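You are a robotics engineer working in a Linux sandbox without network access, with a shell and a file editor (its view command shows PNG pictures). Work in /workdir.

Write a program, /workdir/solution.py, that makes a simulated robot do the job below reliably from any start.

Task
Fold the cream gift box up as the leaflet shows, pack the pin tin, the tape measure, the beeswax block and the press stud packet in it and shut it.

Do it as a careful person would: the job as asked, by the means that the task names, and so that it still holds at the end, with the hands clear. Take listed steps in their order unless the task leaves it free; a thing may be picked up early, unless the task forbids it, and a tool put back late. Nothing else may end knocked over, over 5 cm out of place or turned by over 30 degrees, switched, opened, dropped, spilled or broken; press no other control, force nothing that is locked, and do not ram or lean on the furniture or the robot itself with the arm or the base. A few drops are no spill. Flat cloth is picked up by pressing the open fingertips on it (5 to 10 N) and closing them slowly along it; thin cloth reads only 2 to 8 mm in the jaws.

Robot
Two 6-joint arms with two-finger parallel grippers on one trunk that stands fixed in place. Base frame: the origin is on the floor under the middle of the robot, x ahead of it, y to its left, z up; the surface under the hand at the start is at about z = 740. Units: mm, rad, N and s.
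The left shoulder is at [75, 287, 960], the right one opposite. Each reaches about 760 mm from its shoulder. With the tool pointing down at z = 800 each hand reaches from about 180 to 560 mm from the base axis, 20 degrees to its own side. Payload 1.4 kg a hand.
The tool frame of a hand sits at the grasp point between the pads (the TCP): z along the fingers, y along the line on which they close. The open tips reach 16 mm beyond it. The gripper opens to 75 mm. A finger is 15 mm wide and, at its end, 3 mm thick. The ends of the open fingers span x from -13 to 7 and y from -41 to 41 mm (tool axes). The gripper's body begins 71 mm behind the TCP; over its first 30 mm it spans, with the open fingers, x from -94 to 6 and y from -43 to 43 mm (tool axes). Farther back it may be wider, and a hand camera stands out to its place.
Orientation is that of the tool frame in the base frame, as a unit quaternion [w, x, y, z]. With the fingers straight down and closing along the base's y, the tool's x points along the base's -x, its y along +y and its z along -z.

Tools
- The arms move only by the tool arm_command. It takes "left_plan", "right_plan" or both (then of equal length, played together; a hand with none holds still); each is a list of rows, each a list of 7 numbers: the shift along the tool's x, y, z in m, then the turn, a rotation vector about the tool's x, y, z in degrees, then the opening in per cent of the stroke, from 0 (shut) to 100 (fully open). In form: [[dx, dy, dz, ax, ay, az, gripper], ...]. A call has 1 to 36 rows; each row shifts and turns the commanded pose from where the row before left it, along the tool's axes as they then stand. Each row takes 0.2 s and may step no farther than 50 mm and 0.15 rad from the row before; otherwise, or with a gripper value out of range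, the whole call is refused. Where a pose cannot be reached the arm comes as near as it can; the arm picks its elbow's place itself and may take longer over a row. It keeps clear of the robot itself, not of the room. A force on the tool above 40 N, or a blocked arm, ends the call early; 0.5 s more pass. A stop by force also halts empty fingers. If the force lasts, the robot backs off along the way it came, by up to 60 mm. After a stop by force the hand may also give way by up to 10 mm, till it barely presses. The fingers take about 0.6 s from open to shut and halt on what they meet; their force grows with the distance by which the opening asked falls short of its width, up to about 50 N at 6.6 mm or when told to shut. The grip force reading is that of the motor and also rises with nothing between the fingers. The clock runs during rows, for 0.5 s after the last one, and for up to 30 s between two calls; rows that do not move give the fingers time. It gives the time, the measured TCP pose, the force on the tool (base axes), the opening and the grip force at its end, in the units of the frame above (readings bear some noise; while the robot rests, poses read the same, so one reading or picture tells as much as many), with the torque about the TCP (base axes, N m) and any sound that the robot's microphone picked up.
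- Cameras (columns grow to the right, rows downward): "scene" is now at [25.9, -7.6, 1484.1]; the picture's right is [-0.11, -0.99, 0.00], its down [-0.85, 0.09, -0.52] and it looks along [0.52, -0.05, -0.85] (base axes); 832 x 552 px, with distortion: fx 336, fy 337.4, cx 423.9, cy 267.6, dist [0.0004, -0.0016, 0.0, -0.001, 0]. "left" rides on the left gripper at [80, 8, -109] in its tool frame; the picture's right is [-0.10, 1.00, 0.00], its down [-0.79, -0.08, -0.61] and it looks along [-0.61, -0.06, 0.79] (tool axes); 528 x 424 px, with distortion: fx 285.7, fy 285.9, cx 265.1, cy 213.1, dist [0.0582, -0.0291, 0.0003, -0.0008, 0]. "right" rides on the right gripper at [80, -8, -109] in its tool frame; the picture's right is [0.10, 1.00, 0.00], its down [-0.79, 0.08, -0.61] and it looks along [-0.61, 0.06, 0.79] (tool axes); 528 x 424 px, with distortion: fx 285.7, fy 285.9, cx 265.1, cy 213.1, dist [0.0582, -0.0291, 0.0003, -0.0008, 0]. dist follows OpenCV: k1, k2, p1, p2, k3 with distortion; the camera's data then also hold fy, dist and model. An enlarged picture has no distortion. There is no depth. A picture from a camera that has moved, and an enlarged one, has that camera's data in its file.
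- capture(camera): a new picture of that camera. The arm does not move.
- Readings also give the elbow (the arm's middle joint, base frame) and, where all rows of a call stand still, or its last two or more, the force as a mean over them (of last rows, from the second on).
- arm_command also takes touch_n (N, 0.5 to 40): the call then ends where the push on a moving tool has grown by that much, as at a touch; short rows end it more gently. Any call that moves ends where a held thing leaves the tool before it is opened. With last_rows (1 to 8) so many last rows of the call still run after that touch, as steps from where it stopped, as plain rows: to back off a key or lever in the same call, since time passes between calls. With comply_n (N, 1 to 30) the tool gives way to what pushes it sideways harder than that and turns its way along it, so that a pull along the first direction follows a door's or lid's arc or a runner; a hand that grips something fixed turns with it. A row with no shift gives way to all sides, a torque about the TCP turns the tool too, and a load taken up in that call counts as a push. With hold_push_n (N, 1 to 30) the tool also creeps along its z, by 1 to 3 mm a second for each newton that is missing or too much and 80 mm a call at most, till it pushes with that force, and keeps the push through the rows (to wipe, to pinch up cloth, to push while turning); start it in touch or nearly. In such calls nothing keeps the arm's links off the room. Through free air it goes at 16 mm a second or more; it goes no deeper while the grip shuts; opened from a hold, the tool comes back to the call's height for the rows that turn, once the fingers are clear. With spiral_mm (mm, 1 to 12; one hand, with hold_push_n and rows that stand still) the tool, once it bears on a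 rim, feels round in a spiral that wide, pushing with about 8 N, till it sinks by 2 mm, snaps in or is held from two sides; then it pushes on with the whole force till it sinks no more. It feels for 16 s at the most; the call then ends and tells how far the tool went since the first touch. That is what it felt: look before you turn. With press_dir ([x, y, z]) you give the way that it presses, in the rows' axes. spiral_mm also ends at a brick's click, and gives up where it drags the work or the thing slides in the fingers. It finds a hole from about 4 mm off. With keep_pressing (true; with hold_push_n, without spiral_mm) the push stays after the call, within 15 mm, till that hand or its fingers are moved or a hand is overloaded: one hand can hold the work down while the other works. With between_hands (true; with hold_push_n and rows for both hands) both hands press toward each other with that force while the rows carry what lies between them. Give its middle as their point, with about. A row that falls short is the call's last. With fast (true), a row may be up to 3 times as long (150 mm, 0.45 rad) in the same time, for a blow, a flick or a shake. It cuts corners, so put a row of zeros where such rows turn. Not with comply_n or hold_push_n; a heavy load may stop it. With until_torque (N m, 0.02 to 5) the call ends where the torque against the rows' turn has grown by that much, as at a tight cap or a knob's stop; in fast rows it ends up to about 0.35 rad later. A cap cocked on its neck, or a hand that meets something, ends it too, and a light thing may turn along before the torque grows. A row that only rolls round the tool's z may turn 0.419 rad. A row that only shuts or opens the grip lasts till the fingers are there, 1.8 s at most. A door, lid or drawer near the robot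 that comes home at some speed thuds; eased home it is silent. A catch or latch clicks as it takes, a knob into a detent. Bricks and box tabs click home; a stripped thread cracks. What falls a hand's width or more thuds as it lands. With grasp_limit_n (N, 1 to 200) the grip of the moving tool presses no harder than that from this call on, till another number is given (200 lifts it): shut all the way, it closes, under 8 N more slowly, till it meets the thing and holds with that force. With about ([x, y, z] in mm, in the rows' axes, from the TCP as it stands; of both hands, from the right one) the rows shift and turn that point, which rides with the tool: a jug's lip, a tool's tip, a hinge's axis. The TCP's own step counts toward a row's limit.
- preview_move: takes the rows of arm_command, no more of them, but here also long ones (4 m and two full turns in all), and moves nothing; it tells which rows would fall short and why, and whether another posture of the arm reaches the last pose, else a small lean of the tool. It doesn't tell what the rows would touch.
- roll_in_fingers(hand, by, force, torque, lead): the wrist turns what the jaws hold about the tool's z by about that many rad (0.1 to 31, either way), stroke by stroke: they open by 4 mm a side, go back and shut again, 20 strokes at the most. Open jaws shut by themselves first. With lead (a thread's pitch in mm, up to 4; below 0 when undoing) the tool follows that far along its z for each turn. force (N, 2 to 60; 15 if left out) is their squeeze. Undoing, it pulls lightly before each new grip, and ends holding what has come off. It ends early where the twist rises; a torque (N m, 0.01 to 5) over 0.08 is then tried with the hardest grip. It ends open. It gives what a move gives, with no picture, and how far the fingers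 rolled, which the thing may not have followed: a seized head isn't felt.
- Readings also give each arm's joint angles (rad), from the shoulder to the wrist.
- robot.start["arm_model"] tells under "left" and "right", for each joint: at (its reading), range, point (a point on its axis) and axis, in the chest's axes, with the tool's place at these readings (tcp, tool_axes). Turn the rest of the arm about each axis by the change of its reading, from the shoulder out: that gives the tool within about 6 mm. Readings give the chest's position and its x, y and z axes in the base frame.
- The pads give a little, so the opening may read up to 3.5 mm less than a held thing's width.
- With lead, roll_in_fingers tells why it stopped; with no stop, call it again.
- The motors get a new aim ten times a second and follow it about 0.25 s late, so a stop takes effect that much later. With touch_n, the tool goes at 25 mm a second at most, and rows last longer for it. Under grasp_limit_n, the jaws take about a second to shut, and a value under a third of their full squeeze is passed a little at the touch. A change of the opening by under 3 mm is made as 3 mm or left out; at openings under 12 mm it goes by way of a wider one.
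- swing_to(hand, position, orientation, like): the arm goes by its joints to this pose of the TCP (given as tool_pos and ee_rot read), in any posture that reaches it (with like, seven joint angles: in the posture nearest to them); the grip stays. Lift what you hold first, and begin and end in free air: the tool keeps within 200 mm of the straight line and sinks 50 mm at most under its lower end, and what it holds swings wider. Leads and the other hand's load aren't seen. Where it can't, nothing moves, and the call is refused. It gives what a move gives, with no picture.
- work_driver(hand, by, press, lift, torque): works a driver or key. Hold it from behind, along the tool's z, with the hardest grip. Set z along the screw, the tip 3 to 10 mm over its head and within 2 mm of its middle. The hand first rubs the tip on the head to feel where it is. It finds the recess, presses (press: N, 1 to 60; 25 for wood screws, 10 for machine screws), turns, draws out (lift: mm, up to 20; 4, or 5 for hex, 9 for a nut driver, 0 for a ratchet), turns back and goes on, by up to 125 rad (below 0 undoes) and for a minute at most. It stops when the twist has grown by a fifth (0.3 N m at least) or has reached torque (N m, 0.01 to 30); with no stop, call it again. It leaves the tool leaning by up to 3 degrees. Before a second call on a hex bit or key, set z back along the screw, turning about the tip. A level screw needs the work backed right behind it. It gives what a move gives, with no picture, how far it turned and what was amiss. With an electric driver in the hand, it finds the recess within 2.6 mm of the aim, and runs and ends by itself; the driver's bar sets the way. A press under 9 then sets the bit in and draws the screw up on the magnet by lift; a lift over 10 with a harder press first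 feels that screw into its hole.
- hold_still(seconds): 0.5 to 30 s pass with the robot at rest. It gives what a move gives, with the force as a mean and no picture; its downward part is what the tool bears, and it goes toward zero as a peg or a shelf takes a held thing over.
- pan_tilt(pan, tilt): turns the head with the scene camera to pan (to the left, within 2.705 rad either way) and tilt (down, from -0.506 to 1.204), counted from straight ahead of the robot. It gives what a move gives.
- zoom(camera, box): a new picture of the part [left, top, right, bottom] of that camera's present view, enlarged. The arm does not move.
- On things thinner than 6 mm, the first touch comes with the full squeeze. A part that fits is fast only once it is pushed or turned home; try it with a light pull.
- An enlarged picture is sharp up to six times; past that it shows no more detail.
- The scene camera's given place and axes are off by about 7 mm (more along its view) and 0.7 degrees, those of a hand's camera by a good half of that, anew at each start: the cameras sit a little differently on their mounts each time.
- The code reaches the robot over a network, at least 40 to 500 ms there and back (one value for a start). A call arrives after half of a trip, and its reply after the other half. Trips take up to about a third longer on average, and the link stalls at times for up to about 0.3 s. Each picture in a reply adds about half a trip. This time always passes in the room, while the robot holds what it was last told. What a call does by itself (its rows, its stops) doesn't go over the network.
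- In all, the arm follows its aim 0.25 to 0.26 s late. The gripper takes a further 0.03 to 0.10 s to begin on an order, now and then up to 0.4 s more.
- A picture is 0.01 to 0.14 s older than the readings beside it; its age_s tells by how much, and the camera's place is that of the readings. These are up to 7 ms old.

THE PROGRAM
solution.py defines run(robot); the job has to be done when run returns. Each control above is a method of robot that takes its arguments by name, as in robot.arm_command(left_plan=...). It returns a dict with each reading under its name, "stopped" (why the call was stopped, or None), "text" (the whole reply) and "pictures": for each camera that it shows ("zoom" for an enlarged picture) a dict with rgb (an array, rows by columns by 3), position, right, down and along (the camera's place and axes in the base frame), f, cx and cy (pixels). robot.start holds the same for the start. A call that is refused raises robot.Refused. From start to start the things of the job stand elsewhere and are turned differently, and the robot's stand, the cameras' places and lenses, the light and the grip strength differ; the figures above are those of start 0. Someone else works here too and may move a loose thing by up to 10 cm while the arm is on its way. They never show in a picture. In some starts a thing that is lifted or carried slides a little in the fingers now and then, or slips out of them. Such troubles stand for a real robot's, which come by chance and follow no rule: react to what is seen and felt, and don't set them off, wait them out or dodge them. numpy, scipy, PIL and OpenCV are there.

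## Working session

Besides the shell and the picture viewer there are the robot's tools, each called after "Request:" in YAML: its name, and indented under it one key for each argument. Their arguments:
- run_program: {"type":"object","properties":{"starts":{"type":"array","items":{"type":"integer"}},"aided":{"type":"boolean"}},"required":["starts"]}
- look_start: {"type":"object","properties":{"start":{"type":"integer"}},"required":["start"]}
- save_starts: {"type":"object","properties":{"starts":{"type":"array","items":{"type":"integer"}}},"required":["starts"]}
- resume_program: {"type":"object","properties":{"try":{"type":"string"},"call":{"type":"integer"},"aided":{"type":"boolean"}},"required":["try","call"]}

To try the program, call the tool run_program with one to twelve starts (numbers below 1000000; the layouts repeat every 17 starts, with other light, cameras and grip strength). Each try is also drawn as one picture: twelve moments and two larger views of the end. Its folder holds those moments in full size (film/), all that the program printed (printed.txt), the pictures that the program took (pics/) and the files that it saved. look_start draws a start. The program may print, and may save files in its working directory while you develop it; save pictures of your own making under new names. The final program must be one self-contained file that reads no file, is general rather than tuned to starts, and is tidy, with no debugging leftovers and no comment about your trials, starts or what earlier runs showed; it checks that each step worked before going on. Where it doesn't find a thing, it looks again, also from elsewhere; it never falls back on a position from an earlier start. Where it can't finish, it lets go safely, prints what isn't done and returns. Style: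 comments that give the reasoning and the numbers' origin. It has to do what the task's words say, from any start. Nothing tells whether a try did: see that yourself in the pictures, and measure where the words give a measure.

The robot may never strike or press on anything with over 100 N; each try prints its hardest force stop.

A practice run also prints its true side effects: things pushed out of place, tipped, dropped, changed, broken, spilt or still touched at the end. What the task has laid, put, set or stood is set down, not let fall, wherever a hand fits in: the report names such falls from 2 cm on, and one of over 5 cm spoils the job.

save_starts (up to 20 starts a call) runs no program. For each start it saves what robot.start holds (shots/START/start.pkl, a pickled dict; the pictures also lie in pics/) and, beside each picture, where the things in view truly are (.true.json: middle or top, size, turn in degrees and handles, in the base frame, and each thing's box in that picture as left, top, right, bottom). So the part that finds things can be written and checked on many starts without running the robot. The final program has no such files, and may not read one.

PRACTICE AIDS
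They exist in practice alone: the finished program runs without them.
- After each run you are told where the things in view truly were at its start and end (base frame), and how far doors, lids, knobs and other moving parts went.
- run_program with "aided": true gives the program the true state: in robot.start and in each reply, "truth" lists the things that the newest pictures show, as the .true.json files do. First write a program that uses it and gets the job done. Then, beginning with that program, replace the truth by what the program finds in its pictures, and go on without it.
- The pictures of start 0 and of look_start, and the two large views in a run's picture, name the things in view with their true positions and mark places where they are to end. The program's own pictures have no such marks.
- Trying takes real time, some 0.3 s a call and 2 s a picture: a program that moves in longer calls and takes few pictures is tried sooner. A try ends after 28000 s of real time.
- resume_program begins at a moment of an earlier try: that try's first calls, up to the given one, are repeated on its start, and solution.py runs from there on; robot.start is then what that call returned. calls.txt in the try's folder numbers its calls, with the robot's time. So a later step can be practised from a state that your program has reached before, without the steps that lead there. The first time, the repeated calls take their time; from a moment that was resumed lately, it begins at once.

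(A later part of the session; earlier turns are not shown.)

```bash
cd /workdir; cat dev/mk.py dev/wrap.py dev/lg.sh dev/ed.py dev/lab.py dev/sc.py dev/pic.py; ls runs | tail -8; ls runs/072_start0 | head
```

```text
#!/usr/bin/env python3
"""mk.py | mk.py final | mk.py RUN (list states) | mk.py RUN CALL [code] ; env LAST=step to stop before"""
import sys,pickle,glob,base64,ast,os
os.chdir('/workdir'); a=sys.argv[1:]
src=''.join(open(f).read() for f in sorted(glob.glob('dev/p[1-6]_*.py')))
if a[:1]!=['final']:
    blob=None
    if a:
        d=glob.glob(f'runs/{a[0]}_*')[0]; S=pickle.load(open(d+'/states.pkl','rb'))
        if len(a)==1: print(d,*[f'{k}:{v[0][:22]}' for k,v in S.items()],sep=' | '); sys.exit()
        blob=base64.b64encode(S[int(a[1])][1]).decode(); print(d,a[1],S[int(a[1])][0])
    src+=f"\nBLOB={blob!r}\nCODE={(a[2] if len(a)>2 else None)!r}\nLAST={os.environ.get('LAST')}\n"+open('dev/wrap.py').read()
ast.parse(src); open('solution.py','w').write(src); print('built',len(src.split('\n')),'lines')


# ================================================================ dev wrapper
import base64, pickle, sys, time, traceback
np.set_printoptions(precision=1, suppress=True, linewidth=250)
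TN={'back wall':'back','front wall':'front','right side':'near','left side':'far','wall top':'rim','inner wall':'inner','right back ear':'near back ear','right front ear':'near front ear','left back ear':'far back ear','left front ear':'far front ear','right lid wing':'near wing','left lid wing':'far wing','lid':'lid','lid flap':'flap'}
SHORT={k:(''.join(w[0] for w in k.split()) if ' ' in k else k) for k in CREASES}
LOGF=open('log.txt','w'); STATES={}; LOOKS=[]; G={}
def log(*a): print(*a,file=LOGF,flush=True)
_print=print
def print(*a,**k):
    _print(*a,**k)
    if 'file' not in k: log('PRINT',*a)
class Spy:
    def __init__(s,r,n): s.r,s.n,s.t,s.ang,s.place,s.things,s.pending=r,n,0,{},None,{},None; s.take(r.start)
    def take(s,r):
        s.t=r.get('t') or s.t; ch={}
        for t in r.get('truth',[]):
            if t['name']=='cream gift box': s.place=np.array([*t['centre'][:2],t['yaw']%360-180,t['tilt']])
            elif 'now' in t:
                k=TN[t['name'][15:]]
                if abs(t['now']-s.ang.get(k,0))>0.7: ch[k]=s.ang[k]=t['now']
            elif t['name'] in ITEMS: s.things[t['name']]=t
        return ch
    def flush(s):
        if s.pending is None: return
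        (k,kw,r,who,ch),s.pending=s.pending,None; job=G.get('job'); o=''
        for h in SIDES:
            if h+'_plan' in kw:
                a=job.arms[h]; A=job.axes; o+=f"{h[0].upper()}{job.where(h).round().astype(int)} e{(a.pose()[0]-a.way.p)@A} f{a.way.push@A if a.way.push.any() else ''} w{a.width:.1f} "
        txt=[l[:150] for l in r.get('text','').split('\n') if l.strip() and not l.startswith(('t:','left_','right_','chest','head','truth','picture','left joints','right joints','stops so far'))] if k in('arm_command','hold_still') else []
        log(s.n,f'{s.t:.0f}',who,k if k!='arm_command' else '',o,*[f'{SHORT[c]}={v:.0f}' for c,v in ch.items()],*txt)
    def __getattr__(s,k):
        f=getattr(s.r,k)
        if k in('Refused','start'): return f
        def g(**kw):
            s.flush(); fr=sys._getframe(1)
            while fr.f_code.co_name in('move','go','settle','wait','picture','zoom','shut','let_go','<listcomp>','<dictcomp>'): fr=fr.f_back
            r=f(**kw); s.n+=1; s.pending=(k,kw,r,fr.f_code.co_name,s.take(r)); return r
        return g
def enc(o):
    if isinstance(o,(Way,Sighting)): return ('@'+type(o).__name__,tuple(o))
    if isinstance(o,View): return ('@View',dict({k:v for k,v in o.__dict__.items() if k in('camera','f','centre','dist','p','R')},rgb=np.zeros((*o.rgb.shape[:2],0))))
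    if isinstance(o,Arm): return ('@Arm',enc(o.__dict__))
    if isinstance(o,dict): return {k:enc(v) for k,v in o.items()}
    return o
def dec(o):
    if isinstance(o,dict): return {k:dec(v) for k,v in o.items()}
    if isinstance(o,tuple) and o and isinstance(o[0],str) and o[0].startswith('@'):
        c=globals()[o[0][1:]]
        if c in(Way,Sighting): return c(*o[1])
        n=c.__new__(c); n.__dict__.update(dec(o[1])); return n
    return o
def snap(job): return pickle.dumps((enc({k:v for k,v in job.__dict__.items() if k not in('robot','rig','est')}),job.est.x,job.est.P,job.rig.clicks,G.get('step',0),job.robot.n,job.robot.ang))
def restore(job,robot,blob):
    d,x,P,clicks,G['first'],n,ang=pickle.loads(blob); job.__dict__.update(dec(d)); job.robot=robot; robot.n=n; robot.ang=dict(ang,**robot.ang)
    job.rig=Rig.__new__(Rig); job.rig.robot,job.rig.arms,job.rig.clicks=robot,job.arms,clicks; job.est=Estimate(job.rig); job.est.x,job.est.P=x,P
_Job=Job
class Job(_Job):
    def __init__(s,robot):
        G['job']=s
        if BLOB: restore(s,robot,base64.b64decode(BLOB))
        else: _Job.__init__(s,robot)
    def steps(s):
        def wrap(i,name,f):
            def g():
                G['step']=i; s.robot.flush(); log(f'== STEP {i} {name} (call {s.robot.n}, cpu {time.process_time():.0f})'); STATES[s.robot.n]=(name,snap(s))
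                try: f()
                except Exception: s.robot.flush(); log(traceback.format_exc(limit=-4)); raise
            return name,g
        out=[wrap(i,*x) for i,x in enumerate(_Job.steps(s))][G.get('first',0):LAST]
        if CODE: out[0]=wrap(G.get('first',0),'custom',lambda:exec(CODE,globals(),{'job':s}))
        return out
    def look(s):
        sp=s.robot; spread=np.sqrt(np.diag(s.est.P))[FOLDS]; before=s.est.x[FOLDS].copy()
        try: _Job.look(s)
        finally:
            sp.flush(); o=f'   LOOK {s.place*[1,1,57.3]}'
            if sp.place is not None: o+=f' d{s.place*[1,1,57.3]-sp.place[:3]}'+(f' tilt{sp.place[3]}' if sp.place[3] else '')
            log(o,*[f'{SHORT[k]}:{np.degrees(b):.0f}>{s.angle(k):.0f}/{sp.ang.get(k,0):.0f}' for k,d,b in zip(CREASES,spread,before) if d>.04 or abs(s.angle(k)-sp.ang.get(k,s.angle(k)))>5])
    def see_items(s):
        try: return _Job.see_items(s)
        finally:
            s.robot.flush(); T=s.robot.things
            log('   ITEMS',*[f"{k.split()[0]}{v.xy}{v.yaw:.0f} s{v.score:.2f}"+(f" d{v.xy-T[k]['centre'][:2]}" if k in T else '') for k,v in s.items.items()])
def marked(name):
    f=getattr(_Job,name)
    def g(s,*a,**k):
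        s.robot.flush(); log(f'-- {name}',*[x for x in a if isinstance(x,(str,int))],f'(call {s.robot.n})'); STATES.setdefault(s.robot.n,(name,snap(s))); return f(s,*a,**k)
    setattr(Job,name,g)
for _n in 'lift_wall push_wall fold_ear roll_inner_wall lock_tabs bend swing_lid tuck_flap press_lid pick put stand_back'.split(): marked(_n)
def spied(name):
    f=getattr(Estimate,name)
    def g(s,view,*a,**k):
        job=G['job']; sp=job.robot; rec=dict(fn=name,n=sp.n,state=snap(job),place=sp.place,things=dict(sp.things),camera=view.camera,args=[tuple(x) if isinstance(x,tuple) else x for x in a],kw=k)
        r=f(s,view,*a,**k); who=sys._getframe(1).f_code.co_name
        if who!='see_box': LOOKS.append(rec)
        if who in('calibrate','pick','find_blank'):
            sp.flush(); log('   ',name,r if name!='find_item' or r is None else f"{r.xy} {r.yaw} s{r.score:.2f}",*([(s.x[OFFSET[view.camera]]*1000).round(),s.x[PLACE]*[1,1,57.3]] if name=='see_outline' else []))
        return r
    setattr(Estimate,name,g)
for _n in('see_box','see_outline','find_item'): spied(_n)
_note=Rig.note
def note(s,r): _note(s,r); s.robot.flush(); return r
Rig.note=note
_run=run
def run(robot):
    sp=Spy(robot,0)
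    try: _run(sp)
    finally:
        sp.flush(); pickle.dump(STATES,open('states.pkl','wb')); pickle.dump(LOOKS,open('looks.pkl','wb')); _print(f'calls {sp.n} t {sp.t:.0f} cpu {time.process_time():.0f}')
#!/bin/bash
# lg.sh RUN[_startN] [from to] : brief log (steps, looks, texts) or the calls from..to
f=$(ls /workdir/runs/$1/log.txt /workdir/runs/$1_*/log.txt 2>/dev/null | head -1)
if [ -z "$2" ]; then grep -E "^(==|--|PRINT|   LOOK|   ITEMS|    find_item)|heard|reach|meet|blocked|force" $f | grep -vE "^   LOOK [^:]*$|raise |Trouble:" | sed -E 's/\[ */[/g; s/  */ /g; s/, cpu [0-9]+//; s/\. / /g; s/\.\]/]/g' | cut -c1-${W:-150}
else awk -v a=$2 -v b=$3 '$1+0>0{n=$1+0} n>=a&&n<=b' $f | grep -vE "^[0-9]+ [0-9]+ [a-z_]+ (zoom|capture) *$|^  File|^    [a-z]+[ .(]|^ +[~^]|^Traceback|Trouble:|^$" | sed -E 's/ f w/ w/g; s/\[ */[/g; s/  */ /g; s/\. / /g; s/\.\]/]/g; s/^([0-9]+) [0-9]+ /\1 /' | cut -c1-${W:-150}; fi
def sub(p,*pairs):
    import glob
    p=glob.glob(f'/workdir/dev/{p}*.py')[0]; s=open(p).read()
    for a,b in zip(pairs[::2],pairs[1::2]):
        assert s.count(a)==1,(a,s.count(a)); s=s.replace(a,b)
    open(p,'w').write(s)
def between(p,a,b,new):
    import glob
    p=glob.glob(f'/workdir/dev/{p}*.py')[0]; s=open(p).read(); assert s.count(a)==1,(a,s.count(a)); i=s.index(a); k=s.index(b,i) if b else len(s)
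    open(p,'w').write(s[:i]+new+s[k:])
# offline helpers: exec this.  load(run,call) -> job restored from states.pkl / looks.pkl
import pickle,glob,json,sys,os,io
src=''.join(open(f).read() for f in sorted(glob.glob('/workdir/dev/p[1-6]_*.py'))); exec(compile(src,'sol','exec'))
exec(open('/workdir/dev/coll.py').read())
_w=open('/workdir/dev/wrap.py').read(); G={}
exec(_w[_w.index('def enc('):_w.index('_Job=Job')]); exec(_w[_w.index('TN={'):_w.index('LOGF=')])
np.set_printoptions(precision=1,suppress=True,linewidth=220)
class Dummy: n=0; ang={}
def rundir(run): return glob.glob(f'/workdir/runs/{run}*')[0]
def thaw(blob): j=Job.__new__(Job); restore(j,Dummy(),blob); return j
def load(run,call): return thaw(pickle.load(open(rundir(run)+'/states.pkl','rb'))[call][1])
def looks(run): return pickle.load(open(rundir(run)+'/looks.pkl','rb'))
def pic_of(run,n):
    fs=[f for f in sorted(glob.glob(rundir(run)+'/pics/*.png'),key=lambda f:int(os.path.basename(f).split('_')[0])) if not os.path.basename(f).startswith('000')]
    ns=[int(l.split()[0]) for l in open(rundir(run)+'/calls.txt') if l.split()[-1] in('zoom','capture')]
    return dict(zip(ns[::-1],fs[::-1]))[n]
def view_of(run,rec,job):
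    from PIL import Image
    f=pic_of(run,rec['n']); d=json.load(open(f[:-4]+'.json')); d['rgb']=np.array(Image.open(f).convert('RGB')); return View(d,rec['camera'],job.tables[rec['camera']])
def gaps(job,frames=None,**ways):
    qs={h:job.arms[h].ik(w.p,w.R,job.arms[h].aim+job.arms[h].offset) for h,w in ways.items()}
    if any(q is None for q in qs.values()): return 'unreachable'
    return ' '.join(f'{k}={d:.0f}({n})' for k,(d,n) in clear(job.arms,{h:q-job.arms[h].offset for h,q in qs.items()},{h:w.grip for h,w in ways.items()},frames).items() if d<70)
import sys,re,glob
for pat in sys.argv[1:]:
  for f in sorted(glob.glob(f'/workdir/runs/{pat}*/log.txt')):
    rows=[];print(f.split('/')[-2])
    for l in list(open(f))+['']:
        m=re.match(r'(\d+) \d+ scoop +([LR])\[(.*?)\] e\[(.*?)\].*?w[\d.]+ *(.*)',l)
        if m: rows.append((m[1],m[2],[float(x) for x in m[3].split()],[float(x) for x in m[4].split()],re.sub('stops.*','',m[5]).strip()))
        elif rows:
            ks=[i for i,r in enumerate(rows) if i and rows[i-1][2][2]-r[2][2]>1.5 and r[3][2]>3.5 and i<len(rows)-7]
            o=f'{rows[0][0]}{rows[0][1]} '
            for k in ks: o+=f"| tab{rows[k][3][2]-7:.1f} "+' '.join(f'({r[3][1]:.0f},{r[3][2]:.0f}){r[4]}' for r in rows[k+1:k+3])
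            print(o,'||',' '.join(f'({r[3][1]:.0f},{r[3][2]:.0f}){r[4]}' for r in rows[-5:])); rows=[]
#!/usr/bin/env python3
"""pic.py RUN cols width call... : montage of the pictures taken at or just after these calls"""
import sys,glob,os,subprocess
run=(glob.glob(f'/workdir/runs/{sys.argv[1]}')+glob.glob(f'/workdir/runs/{sys.argv[1]}_*'))[0]
fs=[f for f in sorted(glob.glob(run+'/pics/*.png'),key=lambda f:int(os.path.basename(f).split('_')[0])) if not os.path.basename(f).startswith('000')]
ns=[int(l.split()[0]) for l in open(run+'/calls.txt') if l.split()[-1] in('zoom','capture')]
m=dict(zip(ns[::-1],fs[::-1])); out=[]
for c in map(int,sys.argv[4:]):
    n=min([k for k in m if k>=c] or [max(m)]); out.append(m[n]); print(n,os.path.basename(m[n]),end='; ')
subprocess.run(['python3','/workdir/dev/mont.py',sys.argv[2],sys.argv[3],*out])
068_start1
069_start1
070_start1
071_start1
072_start0
072_start3
072_start5
072_start9
calls.txt
film
film.png
log.txt
looks.pkl
pics
printed.txt
solution.py
states.pkl
```

```bash
cd /workdir; sed -i "s|d=glob.glob(f'runs/{a\[0\]}_\*')\[0\]|d=(glob.glob(f'runs/{a[0]}')+glob.glob(f'runs/{a[0]}_*'))[0]|" dev/mk.py; grep -n glob.glob dev/mk.py; for s in 0 3 9 5; do echo "#### $s"; grep -n "== STEP" runs/072_start$s/log.txt | cut -c1-90 | head -14; done
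```

```text
5:src=''.join(open(f).read() for f in sorted(glob.glob('dev/p[1-6]_*.py')))
9:        d=(glob.glob(f'runs/{a[0]}')+glob.glob(f'runs/{a[0]}_*'))[0]; S=pickle.load(open(d+'/states.pkl','rb'))
#### 0
1:== STEP 0 find the flat box (call 0, cpu 1)
9:== STEP 1 calibrate the arms (call 5, cpu 5)
42:== STEP 2 choose the place of work (call 29, cpu 8)
44:== STEP 3 clear the place of work (call 30, cpu 8)
121:== STEP 4 slide the box there (call 93, cpu 13)
247:== STEP 4 slide the box there (call 194, cpu 17)
264:== STEP 5 calibrate the arms there (call 208, cpu 18)
293:== STEP 6 fold up the near side wall (call 228, cpu 21)
384:== STEP 7 fold up the far side wall (call 309, cpu 25)
464:== STEP 8 fold in the near back ear (call 381, cpu 28)
504:== STEP 9 fold in the far back ear (call 415, cpu 29)
529:== STEP 10 fold in the near front ear (call 437, cpu 30)
566:== STEP 11 fold in the far front ear (call 468, cpu 33)
591:== STEP 12 fold up the front wall (call 490, cpu 34)
#### 3
1:== STEP 0 find the flat box (call 0, cpu 1)
8:== STEP 1 calibrate the arms (call 4, cpu 5)
37:== STEP 2 choose the place of work (call 24, cpu 8)
39:== STEP 3 clear the place of work (call 25, cpu 8)
164:== STEP 3 clear the place of work (call 118, cpu 15)
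218:== STEP 3 clear the place of work (call 150, cpu 17)
221:== STEP 4 slide the box there (call 151, cpu 18)
346:== STEP 4 slide the box there (call 251, cpu 23)
473:== STEP 4 slide the box there (call 353, cpu 28)
474:== STEP 5 calibrate the arms there (call 353, cpu 28)
503:== STEP 6 fold up the near side wall (call 373, cpu 30)
620:== STEP 6 fold up the near side wall (call 465, cpu 33)
700:== STEP 7 fold up the far side wall (call 537, cpu 36)
747:== STEP 7 fold up the far side wall (call 563, cpu 38)
#### 9
1:== STEP 0 find the flat box (call 0, cpu 1)
9:== STEP 1 calibrate the arms (call 5, cpu 6)
40:== STEP 2 choose the place of work (call 27, cpu 8)
42:== STEP 3 clear the place of work (call 28, cpu 8)
158:== STEP 4 slide the box there (call 123, cpu 15)
190:== STEP 4 slide the box there (call 137, cpu 16)
223:== STEP 5 calibrate the arms there (call 165, cpu 17)
257:== STEP 6 fold up the near side wall (call 190, cpu 19)
389:== STEP 6 fold up the near side wall (call 297, cpu 23)
441:== STEP 6 fold up the near side wall (call 328, cpu 24)
#### 5
1:== STEP 0 find the flat box (call 0, cpu 1)
9:== STEP 1 calibrate the arms (call 5, cpu 5)
38:== STEP 2 choose the place of work (call 25, cpu 8)
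40:== STEP 3 clear the place of work (call 26, cpu 8)
43:== STEP 4 slide the box there (call 27, cpu 9)
103:== STEP 5 calibrate the arms there (call 78, cpu 11)
131:== STEP 6 fold up the near side wall (call 97, cpu 14)
248:== STEP 7 fold up the far side wall (call 204, cpu 18)
326:== STEP 8 fold in the near back ear (call 274, cpu 22)
366:== STEP 9 fold in the far back ear (call 308, cpu 25)
391:== STEP 10 fold in the near front ear (call 330, cpu 27)
468:== STEP 10 fold in the near front ear (call 384, cpu 30)
579:== STEP 11 fold in the far front ear (call 479, cpu 41)
604:== STEP 12 fold up the front wall (call 501, cpu 42)
```

```bash
cd /workdir; awk '/== STEP 4/,/== STEP 5/' runs/072_start0/log.txt | grep -vE "zoom|capture" | sed -E 's/\[ */[/g; s/  */ /g; s/\. / /g; s/\.\]/]/g' | cut -c1-190 | head -70
```

```text
== STEP 4 slide the box there (call 93, cpu 13)
94 155 slide_blank L[-2 105 70] e[-1.8 0.2 0.4] f w0.0 R[-1 -202 68] e[-0.9 -1.9 -1.7] f w0.0 
 LOOK [357.3 -237 -24.7] d[4.3 2 -0.7]
96 157 slide_blank L[1 103 14] e[1.2 -2 4.2] f w0.0 R[-3 -202 8] e[-2.5 -1.9 -1.9] f w0.0 
97 158 slide_blank L[-1 105 8] e[-0.5 -0.1 -1.6] f w0.0 R[0 -201 10] e[0.4 -1 -0.5] f w0.0 
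98 159 slide_blank L[-2 106 7] e[-2 0.6 -2.6] f w0.0 R[-3 -199 12] e[-2.8 1 1.9] f w0.0 
99 160 slide_blank L[0 104 11] e[0.2 -0.7 0.9] f w0.0 R[1 -200 11] e[1 0.2 0.6] f w0.0 
100 161 slide_blank L[-6 108 1] e[-5.3 2.6 -1 ] f[0 0 -7] w0.0 R[0 -200 2] e[0.5 -0.1 -0.1] f[0 0 -7] w0.0 
101 167 slide_blank L[-86 213 0] e[2.9 -1.5 -2 ] f[0 0 -7] w0.0 R[54 -82 1] e[-37 -47.3 -1.1] f[0 0 -7] w0.0 
102 171 slide_blank L[-93 222 0] e[-0.7 5.8 -1.8] f[0 0 -7] w0.0 R[87 -39 1] e[-41.2 -50.6 -1.1] f[0 0 -7] w0.0 
103 172 slide_blank L[-93 222 -1] e[-4.4 13.8 -2.6] f[0 0 -7] w0.0 R[88 -37 1] e[-43.9 -52.3 -1 ] f[0 0 -7] w0.0 
104 173 slide_blank L[-93 222 -1] e[-8.1 21.3 -2.8] f[0 0 -7] w0.0 R[88 -37 1] e[-46.4 -53.8 -1.1] f[0 0 -7] w0.0 
105 176 slide_blank L[-91 223 74] e[1.6 0.9 4.6] f w0.0 R[92 -35 70] e[3.1 1.4 -0.6] f w0.0 
106 179 slide_blank L[-283 551 220] e[-0.2 1.8 -0.3] f w75.0 R[50 -247 221] e[0.1 -2.6 1 ] f w74.8 
 LOOK [401.2 -128.7 0.7] d[4.2 1.3 -0.3]
108 183 slide_blank L[0 106 70] e[-0 1.2 0.2] f w0.0 R[2 -200 72] e[1.7 -0.2 2.1] f w0.0 
 LOOK [401.3 -128.7 0.6] d[4.3 1.3 -0.4]
110 185 slide_blank L[-1 106 10] e[-1 1.2 -0.3] f w0.0 R[1 -201 12] e[1.3 -0.6 2.4] f w0.0 
111 186 slide_blank L[-1 106 10] e[-0.4 0.6 -0.2] f w0.0 R[2 -200 11] e[1.6 -0.5 0.6] f w0.0 
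112 187 slide_blank R[1 -201 10] e[1 -0.6 -0.4] f w0.0 
113 188 slide_blank R[-1 -200 9] e[-1.3 -0.3 -1.4] f w0.0 
114 190 slide_blank L[-5 110 -1] e[-4.6 4.8 -2.5] f[0 0 -7] w0.0 R[-6 -200 3] e[-6.6 0.4 0.7] f[0 0 -7] w0.0 
115 192 slide_blank L[-22 121 0] e[11.6 -5.7 -1.6] f[0 0 -7] w0.0 R[-4 -194 2] e[-19 -15.1 0.1] f[0 0 -7] w0.0 
116 194 slide_blank L[-34 129 1] e[11 -3.5 -1.5] f[0 0 -7] w0.0 R[0 -188 2] e[-33.5 -24.1 -0.3] f[0 0 -7] w0.0 
117 195 slide_blank L[-36 130 0] e[8.7 0.3 -2.3] f[0 0 -7] w0.0 R[3 -186 1] e[-45.4 -30.7 -0.6] f[0 0 -7] w0.0 
118 197 slide_blank L[-37 132 0] e[5.7 5.4 -2.2] f[0 0 -7] w0.0 R[8 -183 1] e[-52.8 -34.4 -0.8] f[0 0 -7] w0.0 
119 199 slide_blank L[-36 133 74] e[1.1 1 4.2] f w0.0 R[10 -183 70] e[2 -0.6 -0.8] f w0.0 
120 202 slide_blank L[-66 511 219] e[-0.3 1.6 -0.8] f w75.0 R[-106 -351 220] e[-1.1 -1.1 0.2] f w75.0 
 LOOK [397.5 -116 4.8] d[4.5 1 -0.2]
122 207 slide_blank L[1 105 69] e[0.5 -0.5 -1 ] f w0.0 R[0 -199 70] e[0.2 0.5 0.3] f w0.0 
 LOOK [397.7 -116 4.8] d[4.7 1 -0.2]
124 208 slide_blank L[1 105 10] e[0.9 -0.2 -0 ] f w0.0 R[-1 -200 11] e[-0.7 0.4 0.6] f w0.0 
125 210 slide_blank R[1 -199 10] e[1.3 0.5 0.4] f w0.0 
126 210 slide_blank L[1 104 10] e[1.2 -0.7 0.3] f w0.0 R[-1 -200 9] e[-1.2 -0.4 -0.6] f w0.0 
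127 211 slide_blank L[-1 106 12] e[-0.9 1.2 1.7] f w0.0 R[1 -201 10] e[0.9 -1.1 0.2] f w0.0 
128 213 slide_blank L[-7 112 0] e[-6.6 6.8 -2.5] f[0 0 -7] w0.0 R[-4 -200 3] e[-4.3 -0.2 0.6] f[0 0 -7] w0.0 
129 215 slide_blank L[-13 114 1] e[11.3 -3.1 -1.4] f[0 0 -7] w0.0 R[-4 -199 2] e[-11 -6.2 0.3] f[0 0 -7] w0.0 
130 216 slide_blank L[-23 118 1] e[12.9 -2.7 -1.4] f[0 0 -7] w0.0 R[-3 -198 2] e[-21.2 -11.4 0 ] f[0 0 -7] w0.0 
131 217 slide_blank L[-24 118 1] e[13.4 -1.6 -1.5] f[0 0 -7] w0.0 R[-3 -198 2] e[-30.9 -16.6 -0.2] f[0 0 -7] w0.0 
132 219 slide_blank L[-24 119 0] e[13.5 -0.5 -1.7] f[0 0 -7] w0.0 R[-2 -198 1] e[-40.1 -21.3 -0.5] f[0 0 -7] w0.0 
133 221 slide_blank L[-22 118 74] e[1.5 -0.1 3.2] f w0.0 R[-1 -198 70] e[1.4 -0.5 -1.3] f w0.0 
134 224 slide_blank L[-25 504 219] e[1.2 4.3 -0.7] f w75.0 R[-129 -356 220] e[-1.7 -1.1 -0.1] f w75.0 
 LOOK [396.1 -115.1 5.3] d[4.1 1.9 0.3]
136 228 slide_blank L[1 105 71] e[0.6 0.2 0.7] f w0.0 R[1 -201 70] e[0.8 -0.6 -0 ] f w0.0 
 LOOK [396.3 -115 5.2] d[4.3 2 0.2]
138 230 slide_blank L[-2 108 9] e[-1.6 2.6 -0.9] f w0.0 R[0 -201 10] e[-0.5 -0.7 -0.2] f w0.0 
139 231 slide_blank L[-1 105 10] e[-0.8 0.5 -0.3] f w0.0 
140 232 slide_blank R[-1 -200 9] e[-1.2 -0.2 -0.6] f w0.0 
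141 233 slide_blank L[0 104 11] e[0.4 -0.6 0.6] f w0.0 R[-2 -200 9] e[-2.2 -0.2 -0.7] f w0.0 
142 235 slide_blank L[-5 111 -1] e[-4.8 5.8 -2.5] f[0 0 -7] w0.0 R[-7 -200 3] e[-6.7 0.3 0.8] f[0 0 -7] w0.0 
143 236 slide_blank L[-9 112 1] e[11.3 -3.5 -1.2] f[0 0 -7] w0.0 R[-6 -199 2] e[-10.6 -4.7 0.3] f[0 0 -7] w0.0 
144 238 slide_blank L[-19 116 1] e[12.6 -3 -1.2] f[0 0 -7] w0.0 R[-6 -198 2] e[-20.6 -8.5 0 ] f[0 0 -7] w0.0 
145 239 slide_blank L[-19 116 1] e[13.4 -2.5 -1.3] f[0 0 -7] w0.0 R[-5 -198 2] e[-30.2 -12 -0.4] f[0 0 -7] w0.0 
146 241 slide_blank L[-20 116 1] e[14.1 -1.9 -1.2] f[0 0 -7] w0.0 R[-5 -198 2] e[-39.4 -15.5 -0.4] f[0 0 -7] w0.0 
147 243 slide_blank L[-18 116 75] e[2 -0 4.6] f w0.0 R[-4 -197 70] e[0.8 0 -1.2] f w0.0 
148 246 slide_blank L[-20 502 219] e[0.9 3.2 -0.7] f w74.8 R[-130 -356 219] e[-1.3 -1.7 -0.7] f w75.0 
 LOOK [394.8 -114.3 5.7] d[3.8 1.7 -0.3]
150 250 slide_blank L[0 106 69] e[0.4 1.4 -1.1] f w0.0 R[1 -200 70] e[1.1 -0.2 0.1] f w0.0 
 LOOK [394.9 -114.2 5.6] d[3.9 1.8 -0.4]
152 252 slide_blank L[-1 107 9] e[-0.9 2 -1.3] f w0.0 R[0 -200 10] e[-0 -0.4 0.1] f w0.0 
153 253 slide_blank L[1 105 11] e[1.1 -0.1 0.8] f w0.0 
154 254 slide_blank L[1 104 11] e[1 -0.5 0.9] f w0.0 R[-1 -200 9] e[-0.7 0.2 -1 ] f w0.0 
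155 255 slide_blank L[1 105 11] e[0.8 -0.3 0.9] f w0.0 R[-1 -200 9] e[-0.7 0.2 -1 ] f w0.0 
156 256 slide_blank L[-4 110 0] e[-4.1 5.1 -2.4] f[0 0 -7] w0.0 R[-5 -200 3] e[-4.7 0.1 0.6] f[0 0 -7] w0.0 
157 258 slide_blank L[-5 110 0] e[11.8 -4.2 -1.7] f[0 0 -7] w0.0 R[-4 -199 2] e[-10.6 -4.2 0.3] f[0 0 -7] w0.0 
158 260 slide_blank L[-15 114 1] e[14.3 -4.6 -1.4] f[0 0 -7] w0.0 R[-4 -198 2] e[-20.5 -7.6 0.2] f[0 0 -7] w0.0 
159 261 slide_blank L[-17 114 1] e[14.3 -4.4 -1.5] f[0 0 -7] w0.0 R[-3 -198 2] e[-30 -10.4 -0.2] f[0 0 -7] w0.0 
160 262 slide_blank L[-17 114 0] e[14.1 -4.1 -1.6] f[0 0 -7] w0.0 R[-3 -198 2] e[-39.1 -13 -0.3] f[0 0 -7] w0.0 
161 264 slide_blank L[-16 115 75] e[1.6 0.7 4.4] f w0.0 R[-2 -197 70] e[1.2 0.3 -1.4] f w0.0 
162 268 slide_blank L[-15 501 220] e[1.1 2.4 0.2] f w74.6 R[-132 -355 222] e[-1.2 -0.6 1.6] f w75.0 
```

```bash
cd /workdir; W=170 dev/lg.sh 072_start5 97 204
```

```text
97 park L[49 491 216] e[-0.6 1.7 -3.5] w75.0 
== STEP 6 fold up the near side wall (call 97, cpu 14)
 LOOK [392.3 -107.3 13.1] d[-2.7 4.7 1.1]
99 hold L[26 50 108] e[-3.7 5.2 -1.5] w0.0 
 LOOK [392.4 -107.3 13.1] d[-2.6 4.7 1.1]
101 hold L[28 45 14] e[-1.9 -0.3 2.4] w0.0 
102 hold L[29 43 13] e[-1.1 -1.7 1.2] w0.0 
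103 hold L[29 46 10] e[-0.7 0.8 -1.6] w0.0 
104 hold L[29 47 10] e[-0.9 2.2 -2.3] w0.0 
105 hold L[32 44 4] e[2.3 -0.8 0.9] w0.0 
106 hold L[27 47 -3] e[-2.8 2.4 -6 ] f[0 0 -14] w0.0 
 LOOK [392.4 -107.3 13.1] d[-2.6 4.7 1.1]
-- lift_wall near (call 107)
108 scoop R[-127 -121 82] e[-1.2 -0.6 -1.5] w59.6 
109 scoop R[-126 -116 9] e[-0.1 -1.1 0.4] w59.6 
110 scoop R[-127 -113 8] e[-1 1.7 -0.5] w59.6 
111 scoop R[-126 -115 9] e[0.1 -0.8 0.7] w59.6 
112 scoop R[-125 -115 9] e[0.6 -0.8 0.5] w59.6 
113 scoop R[-126 -114 2] e[0 -1.7 5.3] w59.6 
114 scoop R[-127 -105 2] e[-1.3 -13.6 0.3] w59.8 nbe=1
115 scoop R[-128 -104 4] e[-2 -13.2 -1.2] w59.8 nbe=4
116 scoop R[-123 -116 8] e[2.9 -1.4 1 ] w59.6 nbe=1
117 scoop R[-127 -116 8] e[-0.8 -1.4 0.3] w59.6 
118 scoop R[-127 -115 7] e[-1 -0.8 -0.4] w59.6 
119 scoop R[-127 -115 7] e[-1 -0.3 -0.7] w59.6 
120 scoop R[-125 -115 7] e[1 -0.5 -0.4] w59.6 
121 scoop R[-124 -115 2] e[1.5 -2.4 6.8] w59.6 
122 scoop R[-127 -103 1] e[-0.8 -12 -0.1] w60.0 
123 scoop R[-128 -103 4] e[-1.7 -11.6 -1.8] w59.8 nbe=4
124 scoop R[-128 -103 8] e[-1.8 -11 -3.4] w59.6 
125 scoop R[-128 -105 16] e[-2.5 -10.6 -5.3] w59.6 
126 scoop R[-123 -106 24] e[2.6 -6.9 -5.4] w59.6 nbe=9
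127 scoop R[-123 -101 26] e[3.2 -6.7 -6.1] w59.6 nbe=14
128 scoop R[-126 -89 31] e[-0.3 -3.7 -3.5] w59.6 nbe=25
129 lift_wall R[-129 -91 26] e[-0.1 0 -0.4] w15.6 nbe=45
130 lift_wall R[-127 -96 21] e[1.6 -0.2 -0.5] w15.6 nbe=38
131 lift_wall R[-127 -94 22] e[1.6 1.5 0.8] w1.2 nbe=47
132 lift_wall R[-103 -95 37] e[0.3 -0.3 -1.3] w1.0 nbe=48 near=43
133 lift_wall R[-119 -95 31] e[0.1 -0.6 -0.7] w1.0 near=19
134 lift_wall R[-119 -95 31] e[0.2 -0.3 -0.6] w24.0 nbe=36
135 lift_wall R[-110 -125 83] e[2.5 -0.1 -0.7] w24.0 nbe=25
136 lift_wall R[-108 -116 40] e[-1 1.9 -1.6] w0.0 
137 lift_wall R[-107 -117 40] e[0.2 0.9 -1.8] w0.0 
138 lift_wall R[-105 -118 43] e[2 -0.1 1.1] w0.0 
139 lift_wall R[-106 -119 43] e[1 -0.5 1.2] w0.0 
140 lift_wall R[-108 -118 5] e[-1.2 -0.5 1.8] w0.0 nbe=-1 near=14
141 lift_wall R[-108 -119 81] e[-1.2 -1.1 1.4] w0.0 nbe=9
142 park R[-178 -341 221] e[-3.3 0.9 0.7] w74.8 
 LOOK [391.6 -106.1 12.3] d[-2.4 3.9 1.3] near:19>11/14 nbe:15>13/9
-- lift_wall near (call 143)
144 scoop R[-126 -121 83] e[0.4 -0.1 -0.5] w59.8 
145 scoop R[-125 -115 9] e[1.4 -0.1 0.3] w59.8 
146 scoop R[-126 -115 8] e[0.4 -0.1 -0.7] w59.8 
147 scoop R[-126 -114 2] e[-0.4 -1.6 5.7] w59.8 nbe=4 near=9
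148 scoop R[-128 -104 3] e[-1.7 -12.4 0.8] w60.0 nbe=11 near=7
149 scoop R[-128 -103 6] e[-2.1 -11.5 0.4] w60.0 nbe=14
150 scoop R[-125 -116 9] e[1 -1.1 1.2] w59.8 nbe=13 near=13
151 scoop R[-126 -115 7] e[-0.3 -0.9 -0.5] w59.8 nbe=11
152 scoop R[-125 -114 8] e[0.9 0.8 0.3] w59.8 
153 scoop R[-125 -114 8] e[0.6 0.9 0.4] w59.8 
154 scoop R[-125 -114 8] e[0.7 0.8 0.4] w59.8 
155 scoop R[-126 -113 2] e[0.3 -0.6 6.9] w59.8 nbe=6 near=9
156 scoop R[-127 -103 2] e[-1.2 -12 0.8] w60.0 nbe=11 near=7
157 scoop R[-127 -103 4] e[-1.1 -11.7 -1.2] w60.0 nbe=12 near=9
158 scoop R[-127 -102 10] e[-1 -10 -1.6] w60.0 nbe=11 near=14
159 scoop R[-127 -101 20] e[-1.2 -6.3 -1.6] w60.0 nbe=14 near=15
160 scoop R[-125 -104 28] e[1.3 -4 -2 ] w59.8 
161 scoop R[-125 -104 29] e[0.6 -9.4 -3.5] w60.0 nbe=12
162 scoop R[-128 -100 30] e[-1.7 -14.8 -4.6] w60.0 nbe=14 near=16
163 lift_wall R[-118 -99 33] e[5.2 -8.2 0.5] w16.4 nbe=38 near=20
164 lift_wall R[-121 -103 27] e[3.8 -6.9 -0.2] w16.4 nbe=31
165 lift_wall R[-121 -97 35] e[3.5 -1.1 7.7] w1.2 nbe=46 near=14
166 lift_wall R[-98 -99 41] e[0 -1.6 -1.7] w1.2 nbe=48 near=45
167 lift_wall R[-116 -99 38] e[0.1 -2.2 -0.4] w1.2 nbe=46 near=21
168 lift_wall R[-116 -99 37] e[0 -2.4 -0.8] w24.0 nbe=36
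169 lift_wall R[-111 -128 91] e[-0.3 -0.5 -0 ] w24.0 nbe=20
170 lift_wall R[-108 -119 42] e[-0.6 -1.5 -0.3] w0.0 
171 lift_wall R[-105 -118 41] e[2 -0.5 -0.7] w0.0 
172 lift_wall R[-108 -118 41] e[-1.4 0.4 -0.6] w0.0 
173 lift_wall R[-110 -117 42] e[-2.5 0.8 -0.4] w0.0 
174 lift_wall R[-108 -118 4] e[-0.6 0.4 1.4] w0.0 nbe=-1 near=16
175 lift_wall R[-108 -117 80] e[-0.7 0.6 0.4] w0.0 nbe=9
176 park R[-171 -346 219] e[-1.6 -0.5 -1.1] w75.0 
 LOOK [389.5 -103 10.5] d[-2.5 4 1.5] near:19>13/16 nbe:15>13/9
-- push_wall near 156 (call 177)
178 push_wall R[-138 -21 87] e[0.5 -1.8 -1.1] w44.0 
179 push_wall R[-144 -21 7] e[-5.7 -2.1 -1.5] w43.8 near=6
180 push_wall R[-139 -20 8] e[-0.9 -0.6 -0.5] w44.0 near=10
181 push_wall R[-135 -18 9] e[3.9 0.9 0.6] w44.0 near=15
182 push_wall R[-136 -18 9] e[2.4 1 0.1] w44.0 
183 push_wall R[-128 -18 9] e[-3.6 1 0.1] f[0.9 0 0.2] w44.2 
184 push_wall R[-128 -18 9] e[-4.5 1.1 -0.5] f[1.2 -0 0.2] w44.2 
185 push_wall R[-128 -18 8] e[-4.6 1 -0.8] f[1.4 0 0.3] w44.2 
186 push_wall R[-127 -18 9] e[-4.6 1.1 -1 ] f[1.7 0 0.3] w44.2 
187 push_wall R[-127 -18 10] e[-4.5 0.9 -1.1] f[2 -0 0.4] w44.4 
188 push_wall R[-126 -18 12] e[-4.6 1 -0.5] f[2.4 0 0.4] w44.4 near=17
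189 push_wall R[-125 -19 13] e[-5.2 0.7 -1.4] f[2.7 -0 0.5] w44.4 near=19
190 push_wall R[-125 -18 15] e[-5.5 0.9 -1.5] f[3.1 -0 0.5] w44.4 near=20
191 push_wall R[-124 -19 18] e[-5.3 0.6 -0.6] f[3.5 -0 0.6] w44.4 near=24
192 push_wall R[-122 -19 20] e[-5.8 0.7 -1.2] f[3.9 -0 0.7] w44.4 near=25
193 push_wall R[-121 -19 22] e[-6.2 0.6 -1.4] f[4.3 -0 0.8] w44.6 near=28
194 push_wall R[-119 -19 25] e[-6.3 0.7 -0.7] f[4.7 0 0.8] w44.6 near=31
195 push_wall R[-117 -19 28] e[-5.9 0.7 0.5] f[5.2 0 0.9] w44.8 near=35
196 push_wall R[-115 -20 31] e[-6.9 -0 0.4] f[5.7 0 1 ] w44.8 near=39
197 push_wall R[-103 -19 38] e[2 1.1 5.1] f[6.2 -0 1.1] w44.4 near=56
198 push_wall R[-62 -17 54] e[29.3 3.2 11.8] f[6.5 -0 1.1] w44.2 near=107 back=-2
199 push_wall R[-20 -21 51] e[32.8 -0.9 10.2] f[5.2 0 -3.3] w44.0 front=1 near=60 back=0 ffe=1
200 push_wall R[-44 -25 15] e[-1 -5.2 -3 ] f[1 -0 -2.3] w44.0 
201 push_wall hold_still 
202 push_wall R[-110 -21 89] e[-5.6 -1.4 -2.1] w44.0 
203 park R[-162 -352 218] e[-5.5 2.3 -1.8] w75.0 
 LOOK [390.5 -102.8 10.7] d[-2.5 4.2 0.7] near:99>104/60 nfe:-25>-27/0 nbe:-25>-14/9
== STEP 7 fold up the far side wall (call 204, cpu 18)
```

```bash
cd /workdir; for s in 0 5 3; do echo "### $s"; grep -E "push_wall" runs/072_start$s/log.txt | sed -E 's/ f w/ w/g; s/\[ */[/g; s/  */ /g; s/\. / /g; s/\.\]/]/g; s/^([0-9]+) [0-9]+ push_wall/\1/; s/ w4[0-9.]+//' | cut -c1-110 | awk -v s=$s '(s!=5 || $1+0>204)' ; done
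```

```text
### 0
-- push_wall near 156 (call 272)
273 R[-139 -21 89] e[-1.3 -2 0.8] 
274 R[-145 -22 8] e[-6.5 -2.6 -0 ] near=9
275 R[-142 -21 7] e[-3.9 -2.5 -1.1] 
276 R[-140 -20 7] e[-2.1 -1.4 -1.2] 
277 R[-137 -18 8] e[1.1 0.8 -0 ] near=14
278 R[-128 -17 9] e[-4.3 1.7 0 ] f[0.9 -0 0.2] near=16
279 R[-128 -18 9] e[-4.8 1.7 -0 ] f[1.2 0 0.2] 
280 R[-128 -18 9] e[-4.8 1.6 0.2] f[1.4 -0 0.3] 
281 R[-128 -18 9] e[-4.7 1.4 0.2] f[1.7 -0 0.3] near=15
282 R[-127 -18 9] e[-4.5 1.3 0 ] f[2 -0 0.4] 
283 R[-126 -18 11] e[-4.6 1.2 0.3] f[2.3 -0 0.4] near=18
284 R[-125 -18 14] e[-4.8 1.1 0.3] f[2.7 0 0.5] near=21
285 R[-124 -18 17] e[-5.3 1.1 0.3] f[3 -0 0.5] near=24
286 R[-122 -18 20] e[-5.8 1.1 0.3] f[3.4 0 0.6] near=27
287 R[-120 -18 23] e[-5.7 1.1 0.9] f[3.9 0 0.7] near=31
288 R[-118 -18 26] e[-6.6 1.1 0.7] f[4.3 0 0.8] near=35
289 R[-106 -17 32] e[2.9 2.3 3.9] f[4.8 0 0.8] near=52
290 R[-70 -17 51] e[24.7 3 10.4] f[5.1 -0 0.9] near=98
291 R[-42 -17 51] e[17.8 2.6 6.5] f[4.5 0 -1.8] near=129 front=1 nbe=0 ffe=1
292 R[-31 -17 36] e[12.4 2.4 9.5] f[2.3 0 -3.1] near=148 nbe=-19 nfe=-18
293 R[-28 -18 30] e[14.7 2 11.8] f[0.7 -0 -1.7] near=156 nbe=-46 nfe=-45
294 hold_still near=161 nbe=-73 nfe=-73
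295 R[-103 -20 93] e[1.2 -0.2 1.3] near=85 nbe=-41 nfe=-41
-- push_wall near 162 (call 297)
298 R[-90 -20 92] e[1.2 -0.2 0.4] 
299 R[-92 -20 46] e[-0.4 -0.5 0.5] 
300 R[-68 -20 51] e[3.2 -0.6 0.6] f[0.9 -0 -0.1] near=101
301 R[-58 -21 47] e[0.5 -0.8 -0.1] f[1.1 -0 -0.5] near=115
302 R[-47 -20 42] e[2.8 0.1 0.2] f[1.2 0 -0.9] near=131
303 R[-39 -20 33] e[3.1 0.1 1.1] f[0.9 -0 -1.3] near=146
304 R[-35 -19 25] e[3 0.6 3.3] f[0.5 0 -1.2] near=157 nbe=-57 nfe=-57
305 R[-34 -19 23] e[4.5 0.9 3.6] f[0.6 -0 -1.8] near=160 nbe=-68 nfe=-68
306 hold_still near=161 nbe=-72 nfe=-72
307 R[-103 -21 93] e[1.2 -1.5 1.6] near=96 nbe=-41 nfe=-41
-- push_wall far 156 (call 355)
356 L[136 19 85] e[-1.8 -0.7 -3.9] 
357 L[132 22 6] e[-6 2.5 -3 ] far=10
358 L[131 22 5] e[-6.5 2.1 -4.1] 
359 L[133 19 5] e[-4.8 -0 -3.9] far=9
360 L[136 20 8] e[-1.4 0.4 -0.9] far=13
361 L[125 24 8] e[1.8 4.1 -2 ] f[-0.9 0 0.2] far=18
362 L[120 22 17] e[2.3 2.5 -1.4] f[-1.3 -0 0.2] far=29
363 L[115 22 25] e[2.6 2.6 -0.8] f[-1.8 0 0.3] far=39
364 L[107 22 33] e[1.5 2.8 0.7] f[-2.2 0 0.4] far=50
365 L[96 22 41] e[-0.3 2.6 2 ] f[-2.7 0 0.5] far=64
366 L[78 21 45] e[-6.3 1.3 1.2] f[-3 -0 0.5] far=85
367 L[66 19 42] e[-1.4 -0.1 -4.5] f[-3.1 0 -0.6] far=98 front=-0
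368 L[56 19 41] e[0.2 -0.3 -4.4] f[-3.1 -0 -1.6] far=113 back=1 front=-4 rim=2
369 L[53 19 39] e[6.1 -0.6 -0.8] f[-2.9 -0 -2.5] far=118 front=-4 rim=3
370 L[38 22 33] e[-5.2 2.2 -5.2] f[-3 0 -3.1] far=138 back=0 ffe=-0 front=-0 fbe=-1 rim=1
371 L[42 18 22] e[5.5 -1.5 -2.8] f[-1.9 0 -4.2] far=144 ffe=-11 fbe=-10
372 L[41 18 22] e[7.3 -1.5 -3.7] f[-1.9 0 -4.3] far=145 ffe=-18 fbe=-15
373 L[41 19 23] e[8.8 -0.7 -4.4] f[-2 0 -4.5] 
374 L[40 20 23] e[9.2 0.1 -4.5] f[-2.1 0 -4.7] 
375 L[39 20 23] e[9.8 0.5 -5.4] f[-2.1 -0 -4.8] ffe=-19
376 L[37 21 24] e[8.6 1.7 -5 ] f[-2.2 -0 -5 ] ffe=-20
377 L[37 22 23] e[8.1 2.3 -5.5] f[-2.3 0 -5.1] fbe=-16
378 hold_still far=148 ffe=-26 fbe=-24
379 L[108 22 88] e[3.9 2.2 -1.6] far=88 ffe=-4 fbe=-11
### 5
253 L[138 17 90] e[0.9 -2 0.9] 
254 L[135 18 11] e[-2.1 -1.4 2.1] 
255 L[137 19 10] e[-0.5 -0.3 1.1] 
256 L[138 18 10] e[1.1 -1.4 0.7] 
257 L[138 18 10] e[1 -1.2 0.7] 
258 L[122 22 12] e[0.2 2.3 -0 ] f[-0.9 -0 0.2] far=24
259 L[115 21 25] e[0.4 1.7 1.3] f[-1.3 -0 0.2] far=39
260 L[106 21 33] e[1.5 1.6 1 ] f[-1.6 0 0.3] far=51
261 L[95 21 40] e[-0.6 1.2 1.7] f[-2.1 -0 0.4] far=66
262 L[77 20 46] e[-5.6 0.8 0.8] f[-2.4 -0 0.3] far=85
263 L[66 20 45] e[-0.4 0.3 -1.4] f[-2.5 -0 -0.5] far=96 front=-0
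264 L[61 19 45] e[4.1 -0.6 0.7] f[-2.7 -0 -1.3] far=102 front=-2 rim=2
265 L[57 19 45] e[4.7 -0.9 2.6] f[-2.9 0 -1.8] far=108 back=1 front=-4 rim=3
266 L[54 18 42] e[5.3 -1.6 2.4] f[-3.1 -0 -2.4] far=110 front=-4
267 L[53 17 39] e[6.6 -2.4 1.5] f[-3.3 -0 -3 ] far=113 rim=3
268 L[51 17 37] e[7.9 -2.8 0.7] f[-3.4 -0 -3.6] far=116 ffe=14 front=-5 fbe=-1
269 L[36 20 28] e[-4.2 0.8 -7.4] f[-3.5 -0 -4.1] far=140 back=0 ffe=-3 front=-0 fbe=-4 rim=0
270 L[33 20 24] e[-1.8 0.7 -1.4] f[-2.2 0 -4.9] far=146 ffe=-16 fbe=-14
271 hold_still far=153 ffe=-42 fbe=-40
272 L[107 20 90] e[3.5 0.7 0.9] far=91 ffe=-7 fbe=-20
### 3
-- push_wall near 156 (call 511)
512 R[-141 -22 89] e[-3.1 -3.3 0.6] 
513 R[-147 -23 8] e[-9.2 -4.5 -0.7] near=2
514 R[-140 -18 8] e[-1.9 1.4 -0.7] near=6
515 R[-130 -15 15] e[7.5 4 6.4] near=14
516 R[-135 -19 9] e[2.4 0.3 0.2] near=12
517 R[-129 -19 8] e[-6 -0.2 -1.5] f[0.9 0 0.2] near=11
518 R[-129 -20 8] e[-5.7 -0.3 -1.3] f[1.3 -0 0.2] 
519 R[-129 -20 8] e[-5.6 -0.7 -1.2] f[1.6 -0 0.3] 
520 R[-129 -20 8] e[-5.5 -0.7 -1.1] f[2 -0 0.4] 
521 R[-128 -20 8] e[-5.2 -0.7 -0.9] f[2.4 -0 0.4] 
522 R[-128 -20 8] e[-4.9 -0.8 -0.7] f[2.7 -0 0.5] 
523 R[-128 -20 9] e[-4.5 -0.9 -0.5] f[3 0 0.5] near=12
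524 R[-127 -20 10] e[-4.6 -1.1 -0 ] f[3.3 -0 0.6] near=13
525 R[-127 -20 11] e[-4.6 -1 0.9] f[3.6 0 0.6] near=15
526 R[-126 -20 14] e[-4.6 -0.7 2.1] f[4 -0 0.7] near=17
527 R[-125 -20 16] e[-5.6 -1.2 2.1] f[4.3 0 0.8] near=20
528 R[-124 -20 18] e[-5.7 -0.9 2.9] f[4.7 -0 0.8] near=22
529 R[-123 -20 19] e[-6.4 -1 2.6] f[5.1 -0 0.9] near=23
530 R[-118 -21 23] e[-2.7 -1.2 4.2] f[5.6 0 1 ] near=27 front=0
531 R[-89 -16 38] e[19.1 3.5 11.1] f[6 -0 1.1] near=68
532 R[-30 -15 68] e[45.3 5 22.7] f[5.8 0 0.1] near=57
533 R[-25 -21 30] e[15.7 -1.5 4.6] f[2.2 0 -3 ] near=56
534 hold_still 
535 R[-101 -20 93] e[3.8 -0.3 2.1] 
```

```bash
cd /workdir; python3 dev/sc.py 072 067 | cut -c1-330
```

```text
072_start0
237R | tab-0.9 (-13,0) (-13,-2)nbe=3| tab-0.2 (-13,0) (-13,-2)nbe=2 || (-12,-3)nbe=3 (-12,-5) (-8,-5)nbe=9 (-8,-5)nbe=13 (-4,-4)nbe=25
320L | tab-2.2 (22,-2) (21,-4)ffe=3 || (20,-7) (19,-10)ffe=2 (12,-11)ffe=10 (8,-12)ffe=16 (6,-10)ffe=22
491L | tab-2.0 (20,-2) (20,-5)| tab0.0 (20,-2) (20,-5) || (19,-7) (18,-9)front=1 (10,-7)inner=2 rim=3 front=5 (8,-7)inner=3 rim=4 front=7 (4,-5)inner=5 rim=5 front=10
072_start3
384R | tab-0.3 (-1,3) (-1,-0)| tab0.0 (-12,0) (-12,-2)nbe=2 || (-2,-0)nbe=1 (-2,-2) (-2,-1) (-2,-1) (0,0)
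418R | tab-0.2 (-13,0) (-12,-1)nbe=4| tab-0.2 (-12,2)nbe=2 (-12,-0)nbe=4 || (-12,-2)nbe=5 (-10,-4)nbe=7 (-6,-4)nbe=12 (-5,-3)nbe=17 (-10,-3)nbe=21
453R  || (-1,-3) (-0,-1) (-0,1) (-3,-1) (2,3)
476R | tab0.8 (-12,3)nbe=10 (-11,1)nbe=13| tab-1.7 (-12,4)nbe=10 near=9 (-11,2)nbe=12 || (-11,-1)nbe=10 (-7,-2)nbe=15 (-5,-0) (-8,-2) (-12,-3)nbe=16 near=11
550L  || (-0,5) (-0,-1) (-2,-1) (-1,-0) (2,5)
574L  || (0,-5) (0,-6) (3,-1) (2,-1) (2,5)
598L  || (1,4) (-0,1) (-1,1) (-2,1) (0,6)
072_start5
108R | tab-1.7 (-14,0)nbe=1 (-13,-1)nbe=4| tab-0.2 (-12,-0) (-12,-2)nbe=4 || (-11,-3) (-11,-5) (-7,-5)nbe=9 (-7,-6)nbe=14 (-4,-4)nbe=25
144R | tab-1.3 (-12,1)nbe=11 near=7 (-12,0)nbe=14| tab-0.1 (-12,1)nbe=11 near=7 (-12,-1)nbe=12 near=9 || (-10,-2)nbe=11 near=14 (-6,-2)nbe=14 near=15 (-4,-2) (-9,-4)nbe=12 (-15,-5)nbe=14 near=16
217L | tab-0.3 (22,-3) (22,-0)ffe=8 || (21,-6)ffe=3 (20,-10)ffe=2 (14,-9)ffe=10 (6,-2)ffe=28 (5,-1)ffe=30
502L | tab-0.6 (22,-3) (22,-5) || (21,-5) (20,-9) (16,-12)inner=1 front=3 (8,-8)inner=4 rim=4 front=8 (4,-5)inner=5 rim=5 front=10
072_start9
201R | tab0.6 (-5,3) (-4,2)| tab-0.3 (-13,0) (-12,-0)nbe=4 || (-12,-3)nbe=3 (-11,-5) (-10,-7)nbe=2 (-16,-8) (-19,-10)
234R | tab1.0 (-3,6) (-2,6)| tab0.0 (-1,8) (-0,8) || (-3,2) (-2,2) (-2,2) (-2,4) (-3,5)
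268R | tab1.0 (-2,9) (-1,9)| tab-1.9 (-0,-1) (1,3)| tab-0.3 (-1,8) (-1,8) || (-2,4) (-2,4) (0,5) (-1,5) (-2,6)
308R | tab0.7 (-4,10) (-2,10) || (-4,9) (-1,7) (-1,5) (1,6) (-0,5)
339R | tab-0.2 (-2,4) (-2,3)| tab-3.4 (-2,3) (-1,3)| tab1.1 (-2,12) (-1,12)| tab-3.2 (-1,3) (-2,4)| tab0.0 (-2,11) (-0,11) || (-5,5) (-4,4) (-4,4) (-3,3) (-4,7)
067_start1
79R | tab-2.0 (-12,0)nbe=1 (-12,-0)nbe=4| tab-0.5 (-12,0) (-12,-1)nbe=4 || (-12,-3) (-11,-5)nbe=5 (-6,-5)nbe=12 (-9,-6)nbe=14 (-3,-4)nbe=27
166L | tab-2.4 (22,-2)ffe=1 (21,-2)ffe=6| tab-0.3 (21,-2) (21,-4)ffe=4 || (19,-5) (18,-8) (8,-7)ffe=16 (4,-6)ffe=24 (2,-4)ffe=28
444L | tab-2.6 (21,-2) (21,-1)inner=1 rim=1 front=3| tab0.1 (21,-2) (21,-3)front=2 || (19,-4) (18,-7) (11,-7)inner=3 rim=3 front=6 (8,-5)inner=4 rim=4 front=8 (4,-2)inner=6 rim=6 front=11
```

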